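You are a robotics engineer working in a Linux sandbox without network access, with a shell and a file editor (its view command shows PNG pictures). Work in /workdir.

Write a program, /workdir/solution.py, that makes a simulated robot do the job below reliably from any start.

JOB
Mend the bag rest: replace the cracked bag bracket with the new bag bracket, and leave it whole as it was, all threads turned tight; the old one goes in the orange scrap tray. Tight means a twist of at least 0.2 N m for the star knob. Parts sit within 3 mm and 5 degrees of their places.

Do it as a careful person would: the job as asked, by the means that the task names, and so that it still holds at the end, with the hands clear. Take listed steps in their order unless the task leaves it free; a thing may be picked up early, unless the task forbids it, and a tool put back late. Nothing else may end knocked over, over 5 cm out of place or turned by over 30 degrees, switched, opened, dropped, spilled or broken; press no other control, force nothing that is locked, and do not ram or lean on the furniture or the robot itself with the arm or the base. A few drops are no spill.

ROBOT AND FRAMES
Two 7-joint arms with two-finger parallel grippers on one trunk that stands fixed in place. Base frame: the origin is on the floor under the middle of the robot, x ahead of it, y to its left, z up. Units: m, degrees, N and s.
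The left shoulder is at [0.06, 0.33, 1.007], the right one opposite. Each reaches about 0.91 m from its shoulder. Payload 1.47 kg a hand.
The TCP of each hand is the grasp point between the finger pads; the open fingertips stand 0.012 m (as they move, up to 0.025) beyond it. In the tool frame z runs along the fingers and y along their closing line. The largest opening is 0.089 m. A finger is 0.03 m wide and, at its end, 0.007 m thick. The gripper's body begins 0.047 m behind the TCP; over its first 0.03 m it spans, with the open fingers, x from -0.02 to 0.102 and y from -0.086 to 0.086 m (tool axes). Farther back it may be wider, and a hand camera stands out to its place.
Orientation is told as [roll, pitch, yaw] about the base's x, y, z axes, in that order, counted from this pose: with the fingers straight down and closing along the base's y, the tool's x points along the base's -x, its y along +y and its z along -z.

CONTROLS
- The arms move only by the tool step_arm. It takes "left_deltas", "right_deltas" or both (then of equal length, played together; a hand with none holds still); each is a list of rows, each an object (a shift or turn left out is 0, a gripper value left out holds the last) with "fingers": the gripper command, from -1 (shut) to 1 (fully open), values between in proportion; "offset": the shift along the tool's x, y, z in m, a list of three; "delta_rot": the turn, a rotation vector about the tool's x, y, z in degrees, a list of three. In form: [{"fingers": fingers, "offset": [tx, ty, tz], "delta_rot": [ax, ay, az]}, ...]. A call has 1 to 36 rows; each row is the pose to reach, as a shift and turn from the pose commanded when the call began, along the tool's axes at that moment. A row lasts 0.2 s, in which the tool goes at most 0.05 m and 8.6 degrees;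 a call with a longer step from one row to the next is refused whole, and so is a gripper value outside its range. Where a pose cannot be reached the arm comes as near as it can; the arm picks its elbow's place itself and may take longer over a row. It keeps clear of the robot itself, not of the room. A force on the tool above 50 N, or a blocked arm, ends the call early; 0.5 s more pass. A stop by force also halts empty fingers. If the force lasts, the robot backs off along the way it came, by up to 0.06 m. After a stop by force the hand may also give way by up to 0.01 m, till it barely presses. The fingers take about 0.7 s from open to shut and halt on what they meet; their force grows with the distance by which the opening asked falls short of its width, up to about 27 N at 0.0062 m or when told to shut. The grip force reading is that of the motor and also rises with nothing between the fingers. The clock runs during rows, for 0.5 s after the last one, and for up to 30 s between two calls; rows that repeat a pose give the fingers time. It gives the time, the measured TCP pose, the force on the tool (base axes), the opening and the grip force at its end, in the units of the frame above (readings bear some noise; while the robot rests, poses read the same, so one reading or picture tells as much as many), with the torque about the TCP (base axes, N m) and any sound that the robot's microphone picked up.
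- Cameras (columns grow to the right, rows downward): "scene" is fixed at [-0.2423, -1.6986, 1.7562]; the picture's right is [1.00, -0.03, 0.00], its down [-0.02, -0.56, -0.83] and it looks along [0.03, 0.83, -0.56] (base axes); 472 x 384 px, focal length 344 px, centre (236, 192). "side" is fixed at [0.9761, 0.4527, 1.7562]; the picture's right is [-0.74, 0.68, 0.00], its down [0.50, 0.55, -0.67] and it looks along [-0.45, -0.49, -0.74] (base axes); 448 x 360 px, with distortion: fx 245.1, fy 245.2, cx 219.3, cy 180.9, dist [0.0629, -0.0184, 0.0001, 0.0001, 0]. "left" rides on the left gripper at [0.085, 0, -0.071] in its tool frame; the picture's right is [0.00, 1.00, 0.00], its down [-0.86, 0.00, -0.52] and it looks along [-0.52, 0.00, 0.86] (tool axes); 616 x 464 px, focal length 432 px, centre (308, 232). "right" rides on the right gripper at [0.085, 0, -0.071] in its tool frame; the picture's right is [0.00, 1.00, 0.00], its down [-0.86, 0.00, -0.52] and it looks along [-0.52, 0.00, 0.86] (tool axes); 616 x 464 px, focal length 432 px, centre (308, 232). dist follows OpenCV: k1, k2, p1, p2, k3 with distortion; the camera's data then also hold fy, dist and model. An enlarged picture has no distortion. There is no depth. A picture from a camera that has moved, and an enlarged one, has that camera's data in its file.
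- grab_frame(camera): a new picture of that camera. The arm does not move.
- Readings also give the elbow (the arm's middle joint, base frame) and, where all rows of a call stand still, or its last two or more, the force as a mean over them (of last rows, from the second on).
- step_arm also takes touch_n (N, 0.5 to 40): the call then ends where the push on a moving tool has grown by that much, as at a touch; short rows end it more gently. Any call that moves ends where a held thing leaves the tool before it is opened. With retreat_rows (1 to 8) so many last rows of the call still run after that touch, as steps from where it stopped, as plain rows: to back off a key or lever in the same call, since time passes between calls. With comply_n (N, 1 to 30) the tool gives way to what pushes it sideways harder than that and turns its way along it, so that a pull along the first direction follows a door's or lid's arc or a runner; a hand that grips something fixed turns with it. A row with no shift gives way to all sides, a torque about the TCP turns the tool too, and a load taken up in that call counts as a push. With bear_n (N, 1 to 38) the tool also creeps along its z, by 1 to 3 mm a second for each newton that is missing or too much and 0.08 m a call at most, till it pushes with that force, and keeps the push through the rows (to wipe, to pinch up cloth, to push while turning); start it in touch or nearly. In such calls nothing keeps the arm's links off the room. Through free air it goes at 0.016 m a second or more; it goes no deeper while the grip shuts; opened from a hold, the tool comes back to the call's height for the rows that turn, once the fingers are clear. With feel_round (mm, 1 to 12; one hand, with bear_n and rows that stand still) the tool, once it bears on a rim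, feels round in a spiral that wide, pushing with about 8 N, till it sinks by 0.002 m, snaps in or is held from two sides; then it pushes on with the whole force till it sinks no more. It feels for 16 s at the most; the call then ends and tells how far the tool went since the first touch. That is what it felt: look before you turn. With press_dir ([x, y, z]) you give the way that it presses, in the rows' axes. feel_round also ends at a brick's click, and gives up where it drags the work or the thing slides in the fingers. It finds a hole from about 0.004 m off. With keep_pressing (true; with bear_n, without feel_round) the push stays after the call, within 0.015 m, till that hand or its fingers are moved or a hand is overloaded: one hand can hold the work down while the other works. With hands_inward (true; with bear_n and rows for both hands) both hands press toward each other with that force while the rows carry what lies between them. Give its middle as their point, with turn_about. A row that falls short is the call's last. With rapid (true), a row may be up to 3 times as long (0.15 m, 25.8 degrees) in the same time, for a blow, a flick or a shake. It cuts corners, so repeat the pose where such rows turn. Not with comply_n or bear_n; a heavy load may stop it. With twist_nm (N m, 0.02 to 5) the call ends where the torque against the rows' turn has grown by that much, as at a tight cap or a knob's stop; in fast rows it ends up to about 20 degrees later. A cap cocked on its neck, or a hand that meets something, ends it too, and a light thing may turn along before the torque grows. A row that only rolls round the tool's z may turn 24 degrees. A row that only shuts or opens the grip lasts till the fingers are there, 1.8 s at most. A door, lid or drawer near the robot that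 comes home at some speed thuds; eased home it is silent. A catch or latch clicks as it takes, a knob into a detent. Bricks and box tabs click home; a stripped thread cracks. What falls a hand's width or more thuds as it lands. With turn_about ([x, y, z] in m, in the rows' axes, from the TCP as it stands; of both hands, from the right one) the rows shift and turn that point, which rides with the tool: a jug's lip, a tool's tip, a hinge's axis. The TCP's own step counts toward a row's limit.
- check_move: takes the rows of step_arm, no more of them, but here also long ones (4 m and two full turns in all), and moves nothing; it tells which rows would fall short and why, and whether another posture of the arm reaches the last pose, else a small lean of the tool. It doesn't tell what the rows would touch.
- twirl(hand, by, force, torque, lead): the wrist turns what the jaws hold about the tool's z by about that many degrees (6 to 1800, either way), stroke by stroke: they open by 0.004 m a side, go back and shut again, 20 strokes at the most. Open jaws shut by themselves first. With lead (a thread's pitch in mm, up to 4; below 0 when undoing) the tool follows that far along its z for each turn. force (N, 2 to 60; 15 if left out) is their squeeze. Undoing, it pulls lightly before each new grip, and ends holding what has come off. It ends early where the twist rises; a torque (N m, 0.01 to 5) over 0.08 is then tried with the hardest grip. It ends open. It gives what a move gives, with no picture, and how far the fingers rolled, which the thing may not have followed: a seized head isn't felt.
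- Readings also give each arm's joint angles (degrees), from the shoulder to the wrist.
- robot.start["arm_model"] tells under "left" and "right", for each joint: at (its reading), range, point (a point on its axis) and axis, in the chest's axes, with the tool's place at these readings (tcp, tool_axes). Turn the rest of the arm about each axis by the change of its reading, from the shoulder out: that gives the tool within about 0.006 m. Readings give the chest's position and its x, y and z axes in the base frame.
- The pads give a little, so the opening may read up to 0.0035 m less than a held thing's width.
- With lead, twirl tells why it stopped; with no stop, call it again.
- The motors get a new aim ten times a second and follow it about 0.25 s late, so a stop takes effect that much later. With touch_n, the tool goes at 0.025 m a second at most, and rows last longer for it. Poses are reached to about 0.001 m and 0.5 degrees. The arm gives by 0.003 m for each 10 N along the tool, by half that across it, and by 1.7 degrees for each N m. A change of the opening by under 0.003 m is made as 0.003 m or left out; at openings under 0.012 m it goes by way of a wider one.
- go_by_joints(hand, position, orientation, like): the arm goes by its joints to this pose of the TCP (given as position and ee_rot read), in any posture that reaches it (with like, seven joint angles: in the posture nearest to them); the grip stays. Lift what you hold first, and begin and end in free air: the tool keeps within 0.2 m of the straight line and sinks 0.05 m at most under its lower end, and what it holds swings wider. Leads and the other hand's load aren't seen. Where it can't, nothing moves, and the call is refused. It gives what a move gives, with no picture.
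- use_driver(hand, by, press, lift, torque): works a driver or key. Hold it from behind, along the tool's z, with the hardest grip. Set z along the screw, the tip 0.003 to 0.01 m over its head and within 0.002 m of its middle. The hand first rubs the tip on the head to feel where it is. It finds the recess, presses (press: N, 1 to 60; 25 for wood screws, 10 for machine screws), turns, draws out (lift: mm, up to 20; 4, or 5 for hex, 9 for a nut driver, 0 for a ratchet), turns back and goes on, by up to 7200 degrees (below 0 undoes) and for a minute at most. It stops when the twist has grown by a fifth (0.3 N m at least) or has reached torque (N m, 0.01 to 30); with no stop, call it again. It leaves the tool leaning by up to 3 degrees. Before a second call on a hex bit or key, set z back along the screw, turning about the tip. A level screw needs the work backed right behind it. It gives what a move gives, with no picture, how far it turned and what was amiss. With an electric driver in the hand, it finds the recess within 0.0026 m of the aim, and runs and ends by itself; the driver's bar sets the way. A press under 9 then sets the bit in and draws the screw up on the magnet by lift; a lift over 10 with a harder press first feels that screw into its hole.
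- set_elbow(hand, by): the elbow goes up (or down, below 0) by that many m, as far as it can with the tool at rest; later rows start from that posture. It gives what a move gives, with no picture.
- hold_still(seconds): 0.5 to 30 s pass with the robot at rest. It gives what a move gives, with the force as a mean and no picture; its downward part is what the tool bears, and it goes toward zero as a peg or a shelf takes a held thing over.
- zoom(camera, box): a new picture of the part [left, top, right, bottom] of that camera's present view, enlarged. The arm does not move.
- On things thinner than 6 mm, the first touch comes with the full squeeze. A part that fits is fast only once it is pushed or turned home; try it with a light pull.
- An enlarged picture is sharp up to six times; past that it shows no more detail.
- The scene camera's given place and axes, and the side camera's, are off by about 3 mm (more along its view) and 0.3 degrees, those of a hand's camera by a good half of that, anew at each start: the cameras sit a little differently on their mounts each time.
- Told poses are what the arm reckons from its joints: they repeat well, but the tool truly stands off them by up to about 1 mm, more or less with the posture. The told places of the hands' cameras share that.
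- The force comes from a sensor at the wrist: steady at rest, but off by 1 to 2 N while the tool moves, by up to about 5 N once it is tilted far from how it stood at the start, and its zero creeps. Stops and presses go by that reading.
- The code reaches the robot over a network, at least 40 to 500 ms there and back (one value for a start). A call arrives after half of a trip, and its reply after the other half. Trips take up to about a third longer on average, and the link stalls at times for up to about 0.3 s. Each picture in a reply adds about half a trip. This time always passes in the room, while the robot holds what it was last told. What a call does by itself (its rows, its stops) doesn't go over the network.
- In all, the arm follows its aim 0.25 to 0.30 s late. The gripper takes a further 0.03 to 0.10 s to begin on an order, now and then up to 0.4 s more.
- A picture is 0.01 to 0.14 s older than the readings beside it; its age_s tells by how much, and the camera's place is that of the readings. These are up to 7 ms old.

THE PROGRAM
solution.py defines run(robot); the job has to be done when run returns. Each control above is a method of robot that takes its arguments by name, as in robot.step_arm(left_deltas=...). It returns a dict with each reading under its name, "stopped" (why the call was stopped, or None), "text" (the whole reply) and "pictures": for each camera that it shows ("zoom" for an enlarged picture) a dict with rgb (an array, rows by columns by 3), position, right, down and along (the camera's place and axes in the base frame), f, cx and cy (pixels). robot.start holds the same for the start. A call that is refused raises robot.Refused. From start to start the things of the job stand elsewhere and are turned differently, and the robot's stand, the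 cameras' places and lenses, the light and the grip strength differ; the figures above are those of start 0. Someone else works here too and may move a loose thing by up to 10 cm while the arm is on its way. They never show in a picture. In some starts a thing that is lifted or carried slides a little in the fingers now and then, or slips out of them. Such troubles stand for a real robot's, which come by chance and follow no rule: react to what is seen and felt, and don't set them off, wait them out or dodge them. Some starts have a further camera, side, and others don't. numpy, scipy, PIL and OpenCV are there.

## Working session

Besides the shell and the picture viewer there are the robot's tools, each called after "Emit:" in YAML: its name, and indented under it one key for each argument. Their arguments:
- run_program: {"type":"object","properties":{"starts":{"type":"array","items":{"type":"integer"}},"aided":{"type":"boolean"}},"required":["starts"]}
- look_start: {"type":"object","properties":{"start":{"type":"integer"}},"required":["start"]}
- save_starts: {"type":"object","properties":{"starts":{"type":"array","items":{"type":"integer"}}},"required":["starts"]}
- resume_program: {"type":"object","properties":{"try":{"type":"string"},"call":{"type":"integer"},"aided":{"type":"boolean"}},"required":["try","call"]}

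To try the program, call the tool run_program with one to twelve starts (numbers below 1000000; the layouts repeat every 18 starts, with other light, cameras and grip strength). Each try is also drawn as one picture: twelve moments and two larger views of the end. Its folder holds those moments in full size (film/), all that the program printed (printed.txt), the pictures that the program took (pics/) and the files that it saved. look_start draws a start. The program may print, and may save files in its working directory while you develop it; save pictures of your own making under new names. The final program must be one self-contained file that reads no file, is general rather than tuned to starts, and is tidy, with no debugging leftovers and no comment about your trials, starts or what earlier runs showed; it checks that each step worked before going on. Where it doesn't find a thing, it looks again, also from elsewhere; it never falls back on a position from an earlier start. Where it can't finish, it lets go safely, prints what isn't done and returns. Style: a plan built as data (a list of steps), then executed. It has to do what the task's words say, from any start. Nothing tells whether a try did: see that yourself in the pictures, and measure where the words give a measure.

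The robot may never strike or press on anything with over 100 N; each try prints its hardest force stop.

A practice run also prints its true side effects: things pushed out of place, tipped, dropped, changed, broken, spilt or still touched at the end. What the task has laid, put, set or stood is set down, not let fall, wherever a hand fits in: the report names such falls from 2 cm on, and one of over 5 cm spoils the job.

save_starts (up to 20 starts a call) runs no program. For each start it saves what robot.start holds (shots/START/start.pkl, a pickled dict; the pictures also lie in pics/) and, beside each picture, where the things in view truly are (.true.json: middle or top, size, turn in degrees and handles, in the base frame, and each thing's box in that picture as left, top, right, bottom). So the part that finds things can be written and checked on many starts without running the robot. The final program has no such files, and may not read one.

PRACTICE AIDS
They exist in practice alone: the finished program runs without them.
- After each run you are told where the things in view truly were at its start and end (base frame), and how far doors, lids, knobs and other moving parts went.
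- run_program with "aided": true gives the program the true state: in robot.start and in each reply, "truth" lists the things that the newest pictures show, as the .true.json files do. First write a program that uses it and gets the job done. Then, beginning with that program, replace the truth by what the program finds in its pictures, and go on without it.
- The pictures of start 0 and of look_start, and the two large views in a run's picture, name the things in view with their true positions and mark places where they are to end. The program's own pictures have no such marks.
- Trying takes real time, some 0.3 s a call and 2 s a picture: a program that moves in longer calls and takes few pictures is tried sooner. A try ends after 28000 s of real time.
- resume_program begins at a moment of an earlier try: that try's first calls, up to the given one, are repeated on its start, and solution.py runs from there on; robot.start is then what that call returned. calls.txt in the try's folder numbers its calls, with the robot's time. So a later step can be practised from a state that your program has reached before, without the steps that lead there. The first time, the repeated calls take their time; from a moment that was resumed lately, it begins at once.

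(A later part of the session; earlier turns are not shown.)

```bash
cd /workdir && wc -l src/*.py && cat src/a_head.py src/b_parts.py
```

```text
  110 src/a_head.py
  110 src/b_parts.py
  240 src/c_vision.py
  158 src/d_hand.py
   77 src/e_bench.py
  598 src/f_job.py
 1293 total
"""Mend the bag rest: swap the cracked bag bracket for the new one.

The job is the list PLAN at the end of this file. Each step looks for its part with a hand
camera, moves it, and checks the result by sight, grip width, height or torque. A step that
goes wrong is begun again from what the cameras show. Units: m, degrees, N.
"""
import itertools
from dataclasses import dataclass

import cv2
import numpy as np
from scipy import ndimage
from scipy.optimize import least_squares
from scipy.spatial.transform import Rotation

# The bag rest. Heights are above the bench.
STUD_PITCH = 0.068
STUD_TOP = 0.080
BRACKET_SEAT, PLATE_SEAT, KNOB_SEAT = 0.042, 0.058, 0.066
THREAD_LEAD, THREAD_LENGTH = 0.001, 0.006
TIGHT, TIGHT_AIM = 0.2, 0.3
TRAY_FLOOR = 0.004

# The robot.
SHOULDER = (0.06, 0.33, 1.007)
ARM_LENGTH, WRIST_BACK, WRIST_ASIDE = 0.649, 0.247, 0.076
ROLL_RANGE = (27.0, 337.0)      # the tool's yaw, counted from the arm's own bearing
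FULL_OPEN = 0.089
FINGER_HALF = 0.015
FINGER_ROOM = 0.010             # left on each side of a part as the fingers come down round it
SIDE_GIVE = 0.00015             # m for each N across the tool
STILL = (0, 0, 0)

# Places for the hands, with y counted toward each hand's own side.
HOME = (0.42, 0.35, 1.05)
LOOKOUTS = ((0.545, 0.17, 1.11), (0.62, 0.24, 1.07), (0.46, 0.17, 1.13), (0.55, 0.36, 1.11))
TRIES, STROKES = 4, 12


class Mishap(Exception):
    """Something did not go as planned; the step may be tried again."""


# ---------------------------------------------------------------- frames

def frame(position=(0, 0, 0), yaw=0.0, pitch=0.0, roll=0.0):
    """A 4 x 4 pose from a position and turns about the x, y and z axes, in that order."""
    pose = np.eye(4)
    pose[:3, :3] = Rotation.from_euler("xyz", [roll, pitch, yaw], degrees=True).as_matrix()
    pose[:3, 3] = position
    return pose


FINGERS_DOWN = np.diag([-1.0, 1.0, -1.0, 1.0])
inverse = np.linalg.inv


def raised(pose, height):
    return frame((0, 0, height)) @ pose


def placed(pose, points):
    """Points of a part's own frame in the frame that its pose is given in."""
    return np.asarray(points, float) @ pose[:3, :3].T + pose[:3, 3]


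def nudged(pose, changes):
    """The pose after each change: a shift and a rotation vector in its own axes."""
    changes = np.atleast_2d(changes)
    steps = np.tile(np.eye(4), (len(changes), 1, 1))
    steps[:, :3, 3] = changes[:, :3]
    steps[:, :3, :3] = Rotation.from_rotvec(changes[:, 3:], degrees=True).as_matrix()
    return pose @ steps


def change(start, end):
    """The shift and the rotation vector, in a pose's own axes, that lead to another pose."""
    step = inverse(start) @ end
    return np.append(step[:3, 3], Rotation.from_matrix(step[:3, :3]).as_rotvec(degrees=True))


def heading(pose):
    return np.degrees(np.arctan2(pose[1, 0], pose[0, 0]))


def tilt(pose):
    return np.degrees(np.arccos(np.clip(pose[2, 2], -1, 1)))


def apart(one, other):
    return np.linalg.norm(one[:3, 3] - other[:3, 3])


def wrapped(angle, period=360.0):
    return (angle + period / 2) % period - period / 2


def grid(*axes):
    return np.stack(np.meshgrid(*axes, indexing="ij"), -1).reshape(-1, len(axes))


def span(low, high, step):
    return np.linspace(low, high, max(2, int(np.ceil((high - low) / step)) + 1))


def ring(radius, height, count):
    angles = np.arange(count) * 2 * np.pi / count
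    return np.stack([radius * np.cos(angles), radius * np.sin(angles), np.full(count, height)], 1)


# ---------------------------------------------------------------- shapes

class Edges:
    """A part's edges as short segments, each with its two faces' normals and a weight."""

    def __init__(self):
        self.ends, self.normals = np.zeros((0, 2, 3)), np.zeros((0, 2, 3))
        self.outline, self.inner = np.zeros(0), np.zeros(0)

    def add(self, start, end, normals, outline, inner, step):
        """An edge weighs `outline` where one of its faces is seen and `inner` where both are."""
        count = max(1, round(np.linalg.norm(np.subtract(end, start)) / step))
        points = np.linspace(start, end, count + 1)
        self.ends = np.concatenate([self.ends, np.stack([points[:-1], points[1:]], 1)])
        self.normals = np.concatenate([self.normals, np.tile(normals, (count, 1, 1))])
        self.outline = np.append(self.outline, np.full(count, outline))
        self.inner = np.append(self.inner, np.full(count, inner))

    def add_hole(self, centre, radius, weight, count=8):
        rim = centre + ring(radius * (1 + 3.3 / count ** 2), 0, count)
        for start, end in zip(rim, np.roll(rim, -1, 0)):
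            self.add(start, end, [(0, 0, 1), (0, 0, 1)], weight, weight, 1)


class Prism:
    """A part with one side profile all across its width. Its origin is the middle of its foot."""

    turns = (0, 180)

    def __init__(self, half_profile, width, step=1.0, channel="grey", inner=0.5, holes=False):
        half = np.array(half_profile, float)
        self.profile = np.concatenate([half, half[::-1] * (-1, 1)])
        self.width, self.channel = width, channel
        self.length, self.height = 2 * half[:, 0].max(), half[:, 1].max()
        self.middle_height = half[-1, 1]
        following = np.roll(self.profile, -1, 0)
        run = following - self.profile
        normals = np.stack([run[:, 1], 0 * run[:, 0], -run[:, 0]], 1)
        self.edges, points = Edges(), []
        for k, ((x0, z0), (x1, z1)) in enumerate(zip(self.profile, following)):
            for y in (-width / 2, width / 2):
                self.edges.add((x0, y, z0), (x1, y, z1), [normals[k], (0, y, 0)], 1, inner, step)
            self.edges.add((x0, -width / 2, z0), (x0, width / 2, z0),
                           [normals[k - 1], normals[k]], 1.5, inner, step)
            for share, y in grid(span(0, 1, 0.004 / np.hypot(*run[k])), span(-width / 2, width / 2, 0.004)):
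                points.append((x0 + share * (x1 - x0), y, z0 + share * (z1 - z0)))
        self.points = np.array(points)
        if holes:
            for x in (-STUD_PITCH / 2, STUD_PITCH / 2):
                self.edges.add_hole((x, 0, self.middle_height), 0.0039, 1)


class Knob:
    """The star knob: a round body with seven ribs and a hole through its middle."""

    turns = tuple(range(0, 360, 30))
    width, length, height, middle_height, ribs = 0.026, 0.026, 0.018, 0.018, 7
    channel = "gold"

    def __init__(self):
        self.hull = np.concatenate([ring(0.0115, 0, 21), ring(0.0132, self.height, 21)] + [
            placed(frame(yaw=aside), ring(radius - 0.00005 * abs(aside), height, self.ribs))
            for aside in (-6, 0, 6) for radius, height in ((0.0141, 0.004), (0.0147, 0.0167))])
        self.points = np.concatenate([ring(r, z, 16) for r in (0.004, 0.009, 0.014) for z in (0, self.height)])
        self.edges = Edges()
        self.edges.add_hole((0, 0, self.height), 0.003, 1, 12)


BRACKET = Prism([(0.068, 0), (0.098, 0.0135), (0.104, 0.047), (0.095, 0.050), (0.0905, 0.0255),
                 (0.068, 0.016)], 0.036, 0.018, holes=True)
PLATE = Prism([(0.052, 0), (0.052, 0.008)], 0.024, 0.012, holes=True)
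TRAY = Prism([(0.123, 0), (0.125, 0.030)], 0.100, 0.025, "orange", inner=1)
REST_BAR = Prism([(0.113, 0), (0.113, BRACKET_SEAT)], 0.034)
REST_FOOT = Prism([(0.078, 0), (0.078, 0.011)], 0.096)
KNOB = Knob()


def covers(part, pose, points):
    """Which points lie over or under a part."""
    return (abs(placed(inverse(pose), points)[..., :2]) < (part.length / 2, part.width / 2)).all(-1)


def fingertip(width):
    """How far the fingertips stand beyond the TCP at an opening."""
    return np.interp(width, (0, 0.026, 0.045, 0.06, FULL_OPEN), (0.0258, 0.0264, 0.0252, 0.0225, 0.0137))


def hand_points(width):
    """Points on the underside of the hand, in the tool frame."""
    half, across = width / 2, (-FINGER_HALF, 0, FINGER_HALF)
    finger = [(x, side * (half + y), z) for x in across for side in (-1, 1) for y, z in (
        (0, fingertip(width)), (0.007, fingertip(width)), (0.017, 0.008), (0.028, -0.02),
        (0.04, -0.035), (0.05, -0.047))]
    return np.concatenate([
        finger,
        grid(span(-0.028, 0.028, 0.014), span(-0.052, 0.052, 0.014), [-0.047]),
        grid(span(0.042, 0.11, 0.014), span(-0.02, 0.02, 0.014), [-0.06]),
        grid((-0.06, -0.044), span(-0.03, 0.03, 0.015), [-0.082]),
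        ring(0.055, -0.13, 16)])


def grip_pose(part, pitch=0, offset=0.0, lean=0):
    """The tool's pose in a part's frame: pitched and shifted along the part, leaning across it."""
    slope = np.radians(pitch)
    height = (0.22 * part.middle_height + fingertip(part.width) * np.cos(slope)
              + FINGER_HALF * abs(np.sin(slope)))
    lift = (part.width / 2 + FINGER_ROOM + 0.005) * abs(np.sin(np.radians(lean)))
    return frame((0, 0, lift), roll=lean) @ frame((offset, 0, height), pitch=pitch) @ FINGERS_DOWN
```

```bash
cd /workdir && cat src/c_vision.py
```

```text
# ---------------------------------------------------------------- seeing

class View:
    """One picture of a hand camera, with the places that the hand itself hides."""

    def __init__(self, picture, tool, width, camera_error):
        self.raw = np.asarray(picture["rgb"], np.uint8)
        self.focal, self.centre = picture["f"], np.array([picture["cx"], picture["cy"]])
        self.told = np.eye(4)
        self.told[:3] = np.column_stack([picture[k] for k in ("right", "down", "along", "position")])
        self.camera, self.tool = self.told, tool
        self.clear = np.ones(self.raw.shape[:2], np.uint8)
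        self.clear[:3], self.clear[-3:], self.clear[:, :3], self.clear[:, -3:] = 0, 0, 0, 0
        for side in (-1, 1):
            finger = [(x, side * (width / 2 + y), fingertip(width) - back) for x in (-0.0155, 0.0155)
                      for y, back in ((-0.001, 0), (0.009, 0), (0.016, 0.017), (0.03, 0.05), (-0.001, 0.06))]
            self.hide(placed(tool, finger))
        self.correct(camera_error)

    def hide(self, points):
        self.clear &= 1 - self.silhouette(points)
        self.cache = {}

    def hide_part(self, part, pose):
        for x in span(-part.length / 2, part.length / 2, 0.01):
            points = placed(pose, part.points[abs(part.points[:, 0] - x) < 0.012] * (1, 1.1, 1))
            points = points[(points - self.camera[:3, 3]) @ self.camera[:3, 2] > 0.01]
            if len(points):
                self.hide(points)

    def correct(self, camera_error):
        self.camera = nudged(self.told, camera_error)[0]

    def project(self, points):
        local = (points - self.camera[:3, 3]) @ self.camera[:3, :3]
        return self.centre + self.focal * local[..., :2] / np.maximum(local[..., 2:], 1e-3)

    def cast(self, pixels, height):
        """Where the rays through pixels meet a level plane."""
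        slopes = (np.asarray(pixels, float) - self.centre) / self.focal
        rays = slopes @ self.camera[:3, :2].T + self.camera[:3, 2]
        return self.camera[:3, 3] + rays * (height - self.camera[2, 3]) / np.minimum(rays[..., 2:], -1e-3)

    def scale(self, point):
        """Pixels to the metre at a point."""
        return self.focal / max((point - self.camera[:3, 3]) @ self.camera[:3, 2], 0.02)

    def silhouette(self, points):
        mask = np.zeros(self.raw.shape[:2], np.uint8)
        corners = np.clip(self.project(points), -5000, 5000).round().astype(np.int32)
        return cv2.fillConvexPoly(mask, cv2.convexHull(corners), 1)

    def under(self, mask, points):
        """The mask's values where points show in the picture; 0 outside it."""
        u, v = np.moveaxis(self.project(points).round().astype(int), -1, 0)
        inside = (u >= 0) & (u < mask.shape[1]) & (v >= 0) & (v < mask.shape[0])
        return mask[v * inside, u * inside] * inside

    def channel(self, name):
        """The picture as one number a pixel: brightness, or how yellow or orange it is."""
        if name not in self.cache:
            rgb = cv2.GaussianBlur(self.raw.astype(np.float32), (0, 0), 0.7)
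            spread = (rgb.max(2) - rgb.min(2)) / (rgb.max(2) + 1)
            neutral = rgb[(spread < 0.35) & (rgb.max(2) > 50) & (rgb.max(2) < 240)]
            if len(neutral) > 1000:
                cast = np.median(neutral / neutral.mean(1, keepdims=True), 0)
                rgb = rgb / cast
            red, green, blue = np.moveaxis(rgb, 2, 0)
            hue = (green - blue) / np.maximum(red - blue, 1)
            vivid = np.clip(((red - blue) / (red + blue + 12) - 0.2) / 0.2, 0, 1)
            self.cache.update(
                grey=np.log(rgb.mean(2) + 8), spread=(rgb.max(2) - rgb.min(2)) / (rgb.max(2) + 10),
                gold=np.log(np.maximum(red - blue, 0) + 8),
                yellow=vivid * np.clip((0.29 - abs(hue - 0.74)) / 0.08, 0, 1),
                orange=vivid * np.clip((0.22 - abs(hue - 0.33)) / 0.08, 0, 1))
        return self.cache[name]

    def steps(self, name, blur):
        """The channel's gradient, scaled to the height of a step, and where it can be trusted."""
        key = name, round(blur, 1)
        if key not in self.cache:
            smooth = cv2.GaussianBlur(self.channel(name), (0, 0), blur)
            dv, du = np.gradient(smooth * 2.5 * blur)
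            trusted = cv2.distanceTransform(self.clear, cv2.DIST_L2, 3) > blur
            self.cache[key] = np.dstack([du, dv, trusted]).astype(np.float32)
        return self.cache[key]


def edge_match(view, part, poses, blur, samples=5):
    """For each pose: how well the part's edges lie on the picture's, and the share in view."""
    edges, turns, places = part.edges, poses[:, :3, :3], poses[:, :3, 3]
    ends = edges.ends.reshape(-1, 3) @ turns.transpose(0, 2, 1) + places[:, None]
    ends = view.project(ends).astype(np.float32).reshape(len(poses), -1, 2, 2)
    run = ends[:, :, 1] - ends[:, :, 0]
    steps = view.steps(part.channel, blur)
    found = sum(cv2.remap(steps, ends[:, :, 0] + np.float32((k + 0.5) / samples) * run, None,
                          cv2.INTER_LINEAR) for k in range(samples)) / samples
    length = np.linalg.norm(run, axis=2) + 1e-6
    across = abs(found[..., 0] * run[..., 1] - found[..., 1] * run[..., 0]) / length
    along = abs(found[..., 0] * run[..., 0] + found[..., 1] * run[..., 1]) / length
    contrast = np.maximum(across - along, 0)
    eye = np.einsum("kji,kj->ki", turns, view.camera[:3, 3] - places)
    facing = eye @ edges.normals.reshape(-1, 3).T > (edges.normals * edges.ends[:, :1]).sum(2).ravel()
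    faces = facing.reshape(len(poses), -1, 2).sum(2)
    weight = (faces == 1) * edges.outline + (faces == 2) * edges.inner
    seen = weight * found[..., 2] ** 2
    match = (seen * contrast / (contrast + 0.15)).sum(1) / (seen.sum(1) + 1e-6)
    return match, seen.sum(1) / (weight.sum(1) + 1e-6)


def merit(match, share):
    """A match counts for more, the more of the part it rests on."""
    return 0.2 + (match - 0.2) * np.sqrt(share)


def fit_edges(view, part, pose, spread):
    """Refine a pose within the given spread. Returns it with its match and its share in view."""
    random, spread = np.random.default_rng(0), np.array(spread, float)
    scale = view.scale(pose[:3, 3])
    best, scatter = np.zeros(6), np.eye(6)
    for share in (1, 0.5, 0.25, 0.12, 0.06):
        blur = max(1.0, 0.4 * share * spread[:3].max() * scale)
        for _ in range(4):
            units = random.multivariate_normal(best, scatter, 200)
            units[0] = best
            worth = merit(*edge_match(view, part, nudged(pose, units * spread), blur))
            elite = units[np.argsort(0.002 * (units ** 2 @ (spread > 0)) - worth)[:25]]
            steps, best = elite - best, elite[:8].mean(0)
            scatter = 0.3 * scatter + steps.T @ steps / len(steps) + np.eye(6) * (0.04 * share) ** 2
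    pose = nudged(pose, best * spread)
    match, share = edge_match(view, part, pose, max(1.0, 0.0004 * scale))
    return pose[0], match[0], share[0]


def search_edges(view, part, centres, count=6):
    """The best level poses of a part over some places for its middle, refined, best first."""
    if not len(centres):
        return []
    step = part.width / 6
    blur = max(1.0, 0.5 * step * view.scale(centres.mean(0)))
    yaws = np.arange(0, 180, np.degrees(2.5 * step / part.length))
    poses = np.array([frame(yaw=yaw) for yaw in yaws])[None].repeat(len(centres), 0)
    poses[:, :, :3, 3] = centres[:, None]
    poses = poses.reshape(-1, 4, 4)
    worth = np.concatenate([merit(*edge_match(view, part, poses[k:k + 2000], blur, 1))
                            for k in range(0, len(poses), 2000)])
    fits = []
    while len(fits) < count and worth.max() > 0:
        pose = poses[worth.argmax()]
        worth[np.linalg.norm(poses[:, :3, 3] - pose[:3, 3], axis=1) < 2.5 * step] = 0
        fits.append(fit_edges(view, part, pose, (step, 0.7 * step, 0, 0, 0, 3)))
    fits.sort(key=lambda fit: -merit(*fit[1:]))
    return [fit for k, fit in enumerate(fits) if not any(covers(part, f[0], fit[0][:3, 3]) for f in fits[:k])]


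def shows_crack(view, pose):
    """Whether a bracket has a crack, a thin pale line across one end of its top; None if unsure."""
    lines = []
    for end in (-1, 1):
        points = placed(pose, grid(end * span(0.048, 0.066, 0.0004), span(-0.012, 0.012, 0.002), [0.016]))
        if view.under(view.clear, points).mean() > 0.9:
            grey = view.under(view.channel("grey"), points).reshape(-1, len(span(-0.012, 0.012, 0.002)))
            lines.append(np.median(ndimage.white_tophat(grey, (15, 1)).max(0)))
    if lines and max(lines) > 0.6:
        return True
    return False if len(lines) == 2 and max(lines) < 0.12 else None


def yellow_blobs(view):
    """The outlines of the yellow patches."""
    mask = cv2.morphologyEx((view.channel("yellow") > 0.5).astype(np.uint8), cv2.MORPH_OPEN, np.ones((3, 3)))
    mask = cv2.morphologyEx(mask, cv2.MORPH_CLOSE, np.ones((5, 5)))
    outlines = cv2.findContours(mask, cv2.RETR_EXTERNAL, cv2.CHAIN_APPROX_NONE)[0]
    return [outline[:, 0] for outline in outlines if cv2.contourArea(outline) > 120]


def fit_outline(view, outline, pose, spread, gap=1.0):
    """Fit the knob, seen through a gap between the fingers, to a patch's outline.

    Returns the pose and the misfit in metres.
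    """
    directions = ring(1, 0, 36)[:, :2].T
    reach = (outline @ directions).max(0) + 0.3
    scale, spread, to_tool = view.scale(pose[:3, 3]), np.array(spread, float), inverse(view.tool)

    def misfit(units, rib):
        points = placed(to_tool @ nudged(pose, units * spread)[0] @ frame(yaw=rib + 10 * units[5]), KNOB.hull)
        points[:, 1] = np.clip(points[:, 1], -gap / 2, gap / 2)
        model = (view.project(placed(view.tool, points)) @ directions).max(0)
        return np.append((model - reach) / (0.0004 * scale), units * (1, 1, 1, 1, 1, 0.01))

    fits = [least_squares(misfit, np.zeros(6), args=(rib,), loss="soft_l1", max_nfev=15)
            for rib in np.arange(3) * 120 / KNOB.ribs]
    best = min(fits, key=lambda fit: fit.cost)
    return nudged(pose, best.x * spread)[0], 0.0004 * np.sqrt(np.mean(best.fun[:-6] ** 2))


def upright_knobs(view, height):
    """The poses of the knobs that stand with their feet at a height."""
    knobs = []
    for outline in yellow_blobs(view):
        middle = view.cast((outline.min(0) + outline.max(0)) / 2, height + 0.011)
        pose, misfit = fit_outline(view, outline, frame((*middle[:2], height)), (0.01, 0.01, 0, 0, 0, 0))
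        if misfit < 0.0012:
            pose, match, _ = fit_edges(view, KNOB, pose, (0.0008, 0.0008, 0, 0, 0, 0))
            if match > 0.4:
                knobs.append(pose)
    return knobs


def sight_rest(view):
    """The rest's frame on the bench, from the nearest pair of knobs a stud pitch apart."""
    eye, found = view.camera[:3, 3], []
    for pair in itertools.combinations(yellow_blobs(view), 2):
        rays = view.cast([(o.min(0) + o.max(0)) / 2 for o in pair], eye[2] - 1) - eye
        middles = eye + rays * STUD_PITCH / np.linalg.norm(rays[0] - rays[1])
        sizes = [np.sqrt(cv2.contourArea(cv2.convexHull(o))) / view.scale(m) for o, m in zip(pair, middles)]
        if all(0.022 < size < 0.032 for size in sizes):
            dx, dy, _ = middles[1] - middles[0]
            foot = middles.mean(0) - (0, 0, KNOB_SEAT + 0.011)
            found.append(frame(foot, np.degrees(np.arctan2(dy, dx)) % 180))
    return max(found, key=lambda pose: pose[2, 3], default=None)


def bare_bench(view, rest):
    """Which pixels show the bare bench top: smooth, grey, and reaching to before the rest."""
    grey, steps = view.channel("grey"), view.steps("grey", 1.5)
    smooth = (np.hypot(steps[..., 0], steps[..., 1]) < 0.07) & (view.channel("spread") < 0.14)
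    smooth &= view.clear > 0
    level = np.percentile(grey[smooth], 70) if smooth.any() else np.inf
    labels, _ = ndimage.label(ndimage.binary_opening(smooth & (grey > level - 0.75), iterations=2))
    bench = np.zeros_like(smooth)
    for label in np.flatnonzero(np.bincount(labels.ravel())[1:] > 600) + 1:
        patch = labels == label
        nearest = view.cast(np.argwhere(patch)[::20, ::-1], rest[2, 3])[:, 0].min()
        if nearest < rest[0, 3] + 0.08 and np.percentile(grey[patch], 80) > level - 0.3:
            bench |= patch
    return ndimage.binary_closing(bench, iterations=2)
```

```bash
cd /workdir && cat src/d_hand.py src/e_bench.py
```

```text
# ---------------------------------------------------------------- one arm

class Hand:
    """One arm with its gripper and camera. Poses are those of the TCP in the base frame."""

    def __init__(self, robot, side):
        self.robot, self.side = robot, side
        self.sign = 1 if side == "left" else -1
        self.shoulder = np.array(SHOULDER) * (1, self.sign, 1)
        self.camera_error = np.zeros(6)
        self.rest = None                    # the rest's frame, as this arm has measured it
        self.load, self.held = None, None   # the thing in the fingers and its pose in the tool frame
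        self.read(robot.start)
        self.aim = self.pose                # the pose last commanded, from which rows count

    def read(self, reply):
        roll, pitch, yaw = reply[f"{self.side}_ee_rot"]
        self.pose = frame(reply[f"{self.side}_position"], yaw, pitch, roll) @ FINGERS_DOWN
        self.force = np.array(reply[f"{self.side}_ft_force"])
        self.twist = reply[f"{self.side}_torque"][2]
        self.width = reply[f"{self.side}_gripper_width"]
        self.joints = reply[f"{self.side}_joint angles"]
        return reply.get("stopped")

    def view(self, picture):
        return View(picture, self.pose, self.width, self.camera_error)

    def look(self):
        return self.view(self.robot.grab_frame(camera=self.side)["pictures"][self.side])

    def look_past_load(self):
        view = self.look()
        if self.load is not None:
            view.hide_part(self.load.part, self.pose @ self.held)
        return view

    # Reach

    def bearing(self, position):
        return np.degrees(np.arctan2(position[1] - self.shoulder[1], position[0] - self.shoulder[0]))

    def upright(self, position, roll):
        """The pose with the fingers straight down and the wrist at a point of its range."""
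        return frame(position, self.bearing(position) + self.sign * roll) @ FINGERS_DOWN

    def roll_at(self, pose):
        return wrapped(self.sign * (heading(pose @ FINGERS_DOWN) - self.bearing(pose[:3, 3])) - 170) + 170

    def slack(self, pose):
        """How much farther the arm could stretch at a pose."""
        out, axis = pose[:3, 3] - self.shoulder, pose[:3, 2]
        along = out @ axis
        return ARM_LENGTH - np.hypot(along - WRIST_BACK, np.sqrt(out @ out - along ** 2) - WRIST_ASIDE)

    def within_reach(self, pose, slack=0.004):
        """The pose, drawn level toward the shoulder as far as is needed."""
        for _ in range(3):
            inward = (self.shoulder - pose[:3, 3]) * (1, 1, 0)
            pose = frame(inward / np.linalg.norm(inward) * max(0, slack - self.slack(pose))) @ pose
        return pose

    def way(self, start, goal, step):
        """Poses on the straight way to a goal, with the wrist staying inside its range."""
        def coordinates(pose):
            roll, pitch, _ = Rotation.from_matrix((pose @ FINGERS_DOWN)[:3, :3]).as_euler("xyz", degrees=True)
            return np.array([*pose[:3, 3], self.bearing(pose[:3, 3]) + self.sign * self.roll_at(pose), pitch, roll])

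        first, last = coordinates(start), coordinates(goal)
        count = max(1, int(np.ceil(max(apart(start, goal) / step, np.linalg.norm((last - first)[3:]) / 7.2))))
        return [frame(c[:3], *c[3:]) @ FINGERS_DOWN for c in np.linspace(first, last, count + 1)[1:]]

    # Moves

    def play(self, rows, **options):
        """Play rows of (offset, turn, opening). Returns why they ended early, if they did."""
        deltas = []
        for offset, turn, width in rows:
            deltas.append({"offset": [float(v) for v in offset], "delta_rot": [float(v) for v in turn]})
            if width is not None:
                deltas[-1]["fingers"] = float(np.clip(2 * width / FULL_OPEN - 1, -1, 1))
        stopped = self.read(self.robot.step_arm(**{f"{self.side}_deltas": deltas}, **options))
        self.aim = nudged(self.aim, [*rows[-1][0], *rows[-1][1]])[0]
        if stopped or "bear_n" in options or apart(self.aim, self.pose) > 0.004:
            self.aim = self.pose
        elif np.linalg.norm(self.force[:2]) < 1.5:
            self.aim = nudged(self.aim, 0.25 * change(self.aim, self.pose))[0]
        if self.load is not None and stopped:
            self.read(self.robot.hold_still(seconds=0.5))
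        if self.load is not None and not self.grips(self.load.part):
            thing, self.load = self.load, None
            thing.pose, thing.lost = self.pose @ self.held, True
            raise Mishap(f"the {thing.name} left the fingers")
        return stopped

    def follow(self, poses, width=None, **options):
        """Go through poses. With a touch asked for, returns whether one ended the way."""
        while poses:
            rows = []
            for pose in poses[:36]:
                rows.append((*np.split(change(self.aim, pose), 2), None if self.load else width))
                if np.linalg.norm(rows[-1][1]) > 165:
                    break
            stopped = self.play(rows, **options)
            if stopped and options:
                return True
            if stopped or apart(self.pose, poses[len(rows) - 1]) > 0.008:
                raise Mishap(f"the {self.side} hand did not arrive ({stopped or 'out of reach'})")
            poses = poses[len(rows):]
        return False

    def move(self, goal, step=0.025, width=None):
        self.follow(self.way(self.aim, goal, step), width)

    def raise_elbow(self):
        """Reaching out with the elbow off to the side would run the first joint to its end."""
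        if self.joints[1] < 10 or abs(self.joints[2]) > 70:
            self.read(self.robot.set_elbow(hand=self.side, by=0.3))
            self.aim = self.pose

    def settle(self, goal):
        """Go to a pose near by and take out what is left of the error."""
        for _ in range(3):
            if apart(self.pose, goal) > 0.0006 or self.pose[:3, 0] @ goal[:3, 0] < 0.9999:
                self.move(goal, 0.012)

    def feel(self, goal, step=0.002, force=3):
        """Go slowly to a pose. Returns whether a touch ended the way."""
        return self.follow(self.way(self.aim, goal, step), touch_n=force)

    def open_to(self, width):
        self.load = None
        self.play([(STILL, STILL, width)])

    def grips(self, part):
        return -0.004 < self.width - part.width < 0.003

    def roll(self, angle, rise=0.0, width=None, start=None, **options):
        """Set the fingers, go to a start point, then turn the upright tool anticlockwise."""
        shift = np.zeros(3) if start is None else placed(inverse(self.aim), start)
        rows = [] if width is None else [(STILL, STILL, width)]
        rows += [] if start is None else [(shift, STILL, None)]
        rows += [(shift - (0, 0, rise * share), (0, 0, -angle * share), None)
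                 for share in span(0, 1, 23.9 / max(abs(angle), 1))[1:]]
        return self.play(rows, **options)

    def feel_for_holes(self, radius):
        """Bear straight down on the load and feel round till it sinks."""
        down = self.pose[:3, :3].T @ (0, 0, -1)
        self.play([(STILL, STILL, None)] * 2, bear_n=6, feel_round=radius, press_dir=[float(v) for v in down])

    def tool_for(self, pose):
        """The tool's pose that brings the load to a pose."""
        return pose @ inverse(self.held)

    def load_height(self):
        return (self.pose @ self.held)[2, 3]


# ---------------------------------------------------------------- the bench

@dataclass(eq=False)
class Thing:
    name: str
    part: object
    seat: np.ndarray = None     # its place in the rest's frame
    pose: np.ndarray = None     # where it was last known to be
    fitted: bool = False        # it is on the studs
    cracked: bool = False
    undone: float = 0.0         # how far a knob on its stud stands above its seat
    lost: bool = False          # it has to be looked for


class Bench:
    """A map of how high things stand on the bench round the rest."""

    CELL, UNSEEN = 0.005, 0.16

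    def __init__(self, rest, things, views):
        self.rest, self.things, self.top = rest, things, rest[2, 3]
        self.corner = rest[:2, 3] - (0.4, 0.65)
        self.cells = self.corner + self.CELL * np.moveaxis(np.indices((150, 260)) + 0.5, 0, -1)
        studs = [ring(0.003, STUD_TOP, 4) + (x, 0, 0) for x in (-STUD_PITCH / 2, STUD_PITCH / 2)]
        self.fixed = [placed(rest, points) for points in (REST_FOOT.points, REST_BAR.points, *studs)]
        known = self.fixed + [placed(thing.pose, thing.part.points) for thing in things]
        levels = np.arange(0, self.UNSEEN, 0.01)
        empty = np.zeros((*self.cells.shape[:2], len(levels) + 1), bool)
        empty[..., -1], fronts = True, []
        for view in views:
            bare = bare_bench(view, rest)
            if bare.any():
                fronts.append(np.percentile(view.cast(np.argwhere(bare)[::10, ::-1], self.top)[:, 0], 0.2))
            explained = np.max([view.silhouette(points) for points in known], 0)
            passed = bare | (cv2.dilate(explained, np.ones((15, 15))) & view.clear).astype(bool)
            for k, level in enumerate(levels):
                points = np.dstack([self.cells, np.full(self.cells.shape[:2], self.top + level)])
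                empty[..., k] |= view.under(passed, points) > 0
        if not fronts:
            raise Mishap("no bare bench is to be seen")
        self.front = min(fronts)
        self.ground = ndimage.grey_opening(0.01 * empty.argmax(2), 2)
        self.ground[self.cells[..., 0] < self.front + 0.015] = 0

    def index(self, points):
        index = np.clip((points[..., :2] - self.corner) // self.CELL, 0, np.subtract(self.ground.shape, 1))
        return tuple(np.moveaxis(index.astype(int), -1, 0))

    def heights(self, *without, grow=0.0, unknown=True):
        """The height of what stands on each cell, with all things grown sideways a little."""
        heights = self.ground * unknown
        for points in self.fixed + [placed(t.pose, t.part.points) for t in self.things if t not in without]:
            np.maximum.at(heights, self.index(points), points[:, 2] - self.top)
        return ndimage.maximum_filter(heights, 2 * round(grow / self.CELL) + 1)

    def clearance(self, heights, points):
        return (points[:, 2] - self.top - heights[self.index(points)]).min()

    def free_spots(self, thing, hand):
        """Poses for a thing on the bare bench that a hand reaches well, the best first."""
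        part = thing.part
        free = (self.heights(thing) < 0.002) & (self.cells[..., 0] > self.front + 0.015)
        room = ndimage.distance_transform_edt(free) * self.CELL - part.width / 2
        places, ranked, spots = self.cells[::2, ::2].reshape(-1, 2), [], []
        for yaw in range(0, 180, 30) if part.length > part.width else (0,):
            middle_line = np.outer(np.linspace(-0.5, 0.5, 9) * (part.length - part.width), frame(yaw=yaw)[:2, 0])
            gaps = room[self.index(places[:, None] + middle_line)].min(1)
            costs = (np.linalg.norm(places - self.rest[:2, 3], axis=1) + 10 * np.maximum(0, 0.038 - gaps)
                     + np.maximum(0, self.front + 0.09 - places[:, 0]))
            ranked += [(costs[k], tuple(places[k]), yaw) for k in np.flatnonzero(gaps > 0.02)]
        for _, place, yaw in sorted(ranked):
            if len(spots) < 20 and all(np.hypot(*np.subtract(place, p)) > 0.035 for p, y in spots if y == yaw):
                if hand.slack(frame((*place, self.top + 0.1)) @ FINGERS_DOWN) > 0.025:
                    spots.append((place, yaw))
        return [frame((*place, self.top), yaw) for place, yaw in spots]
```

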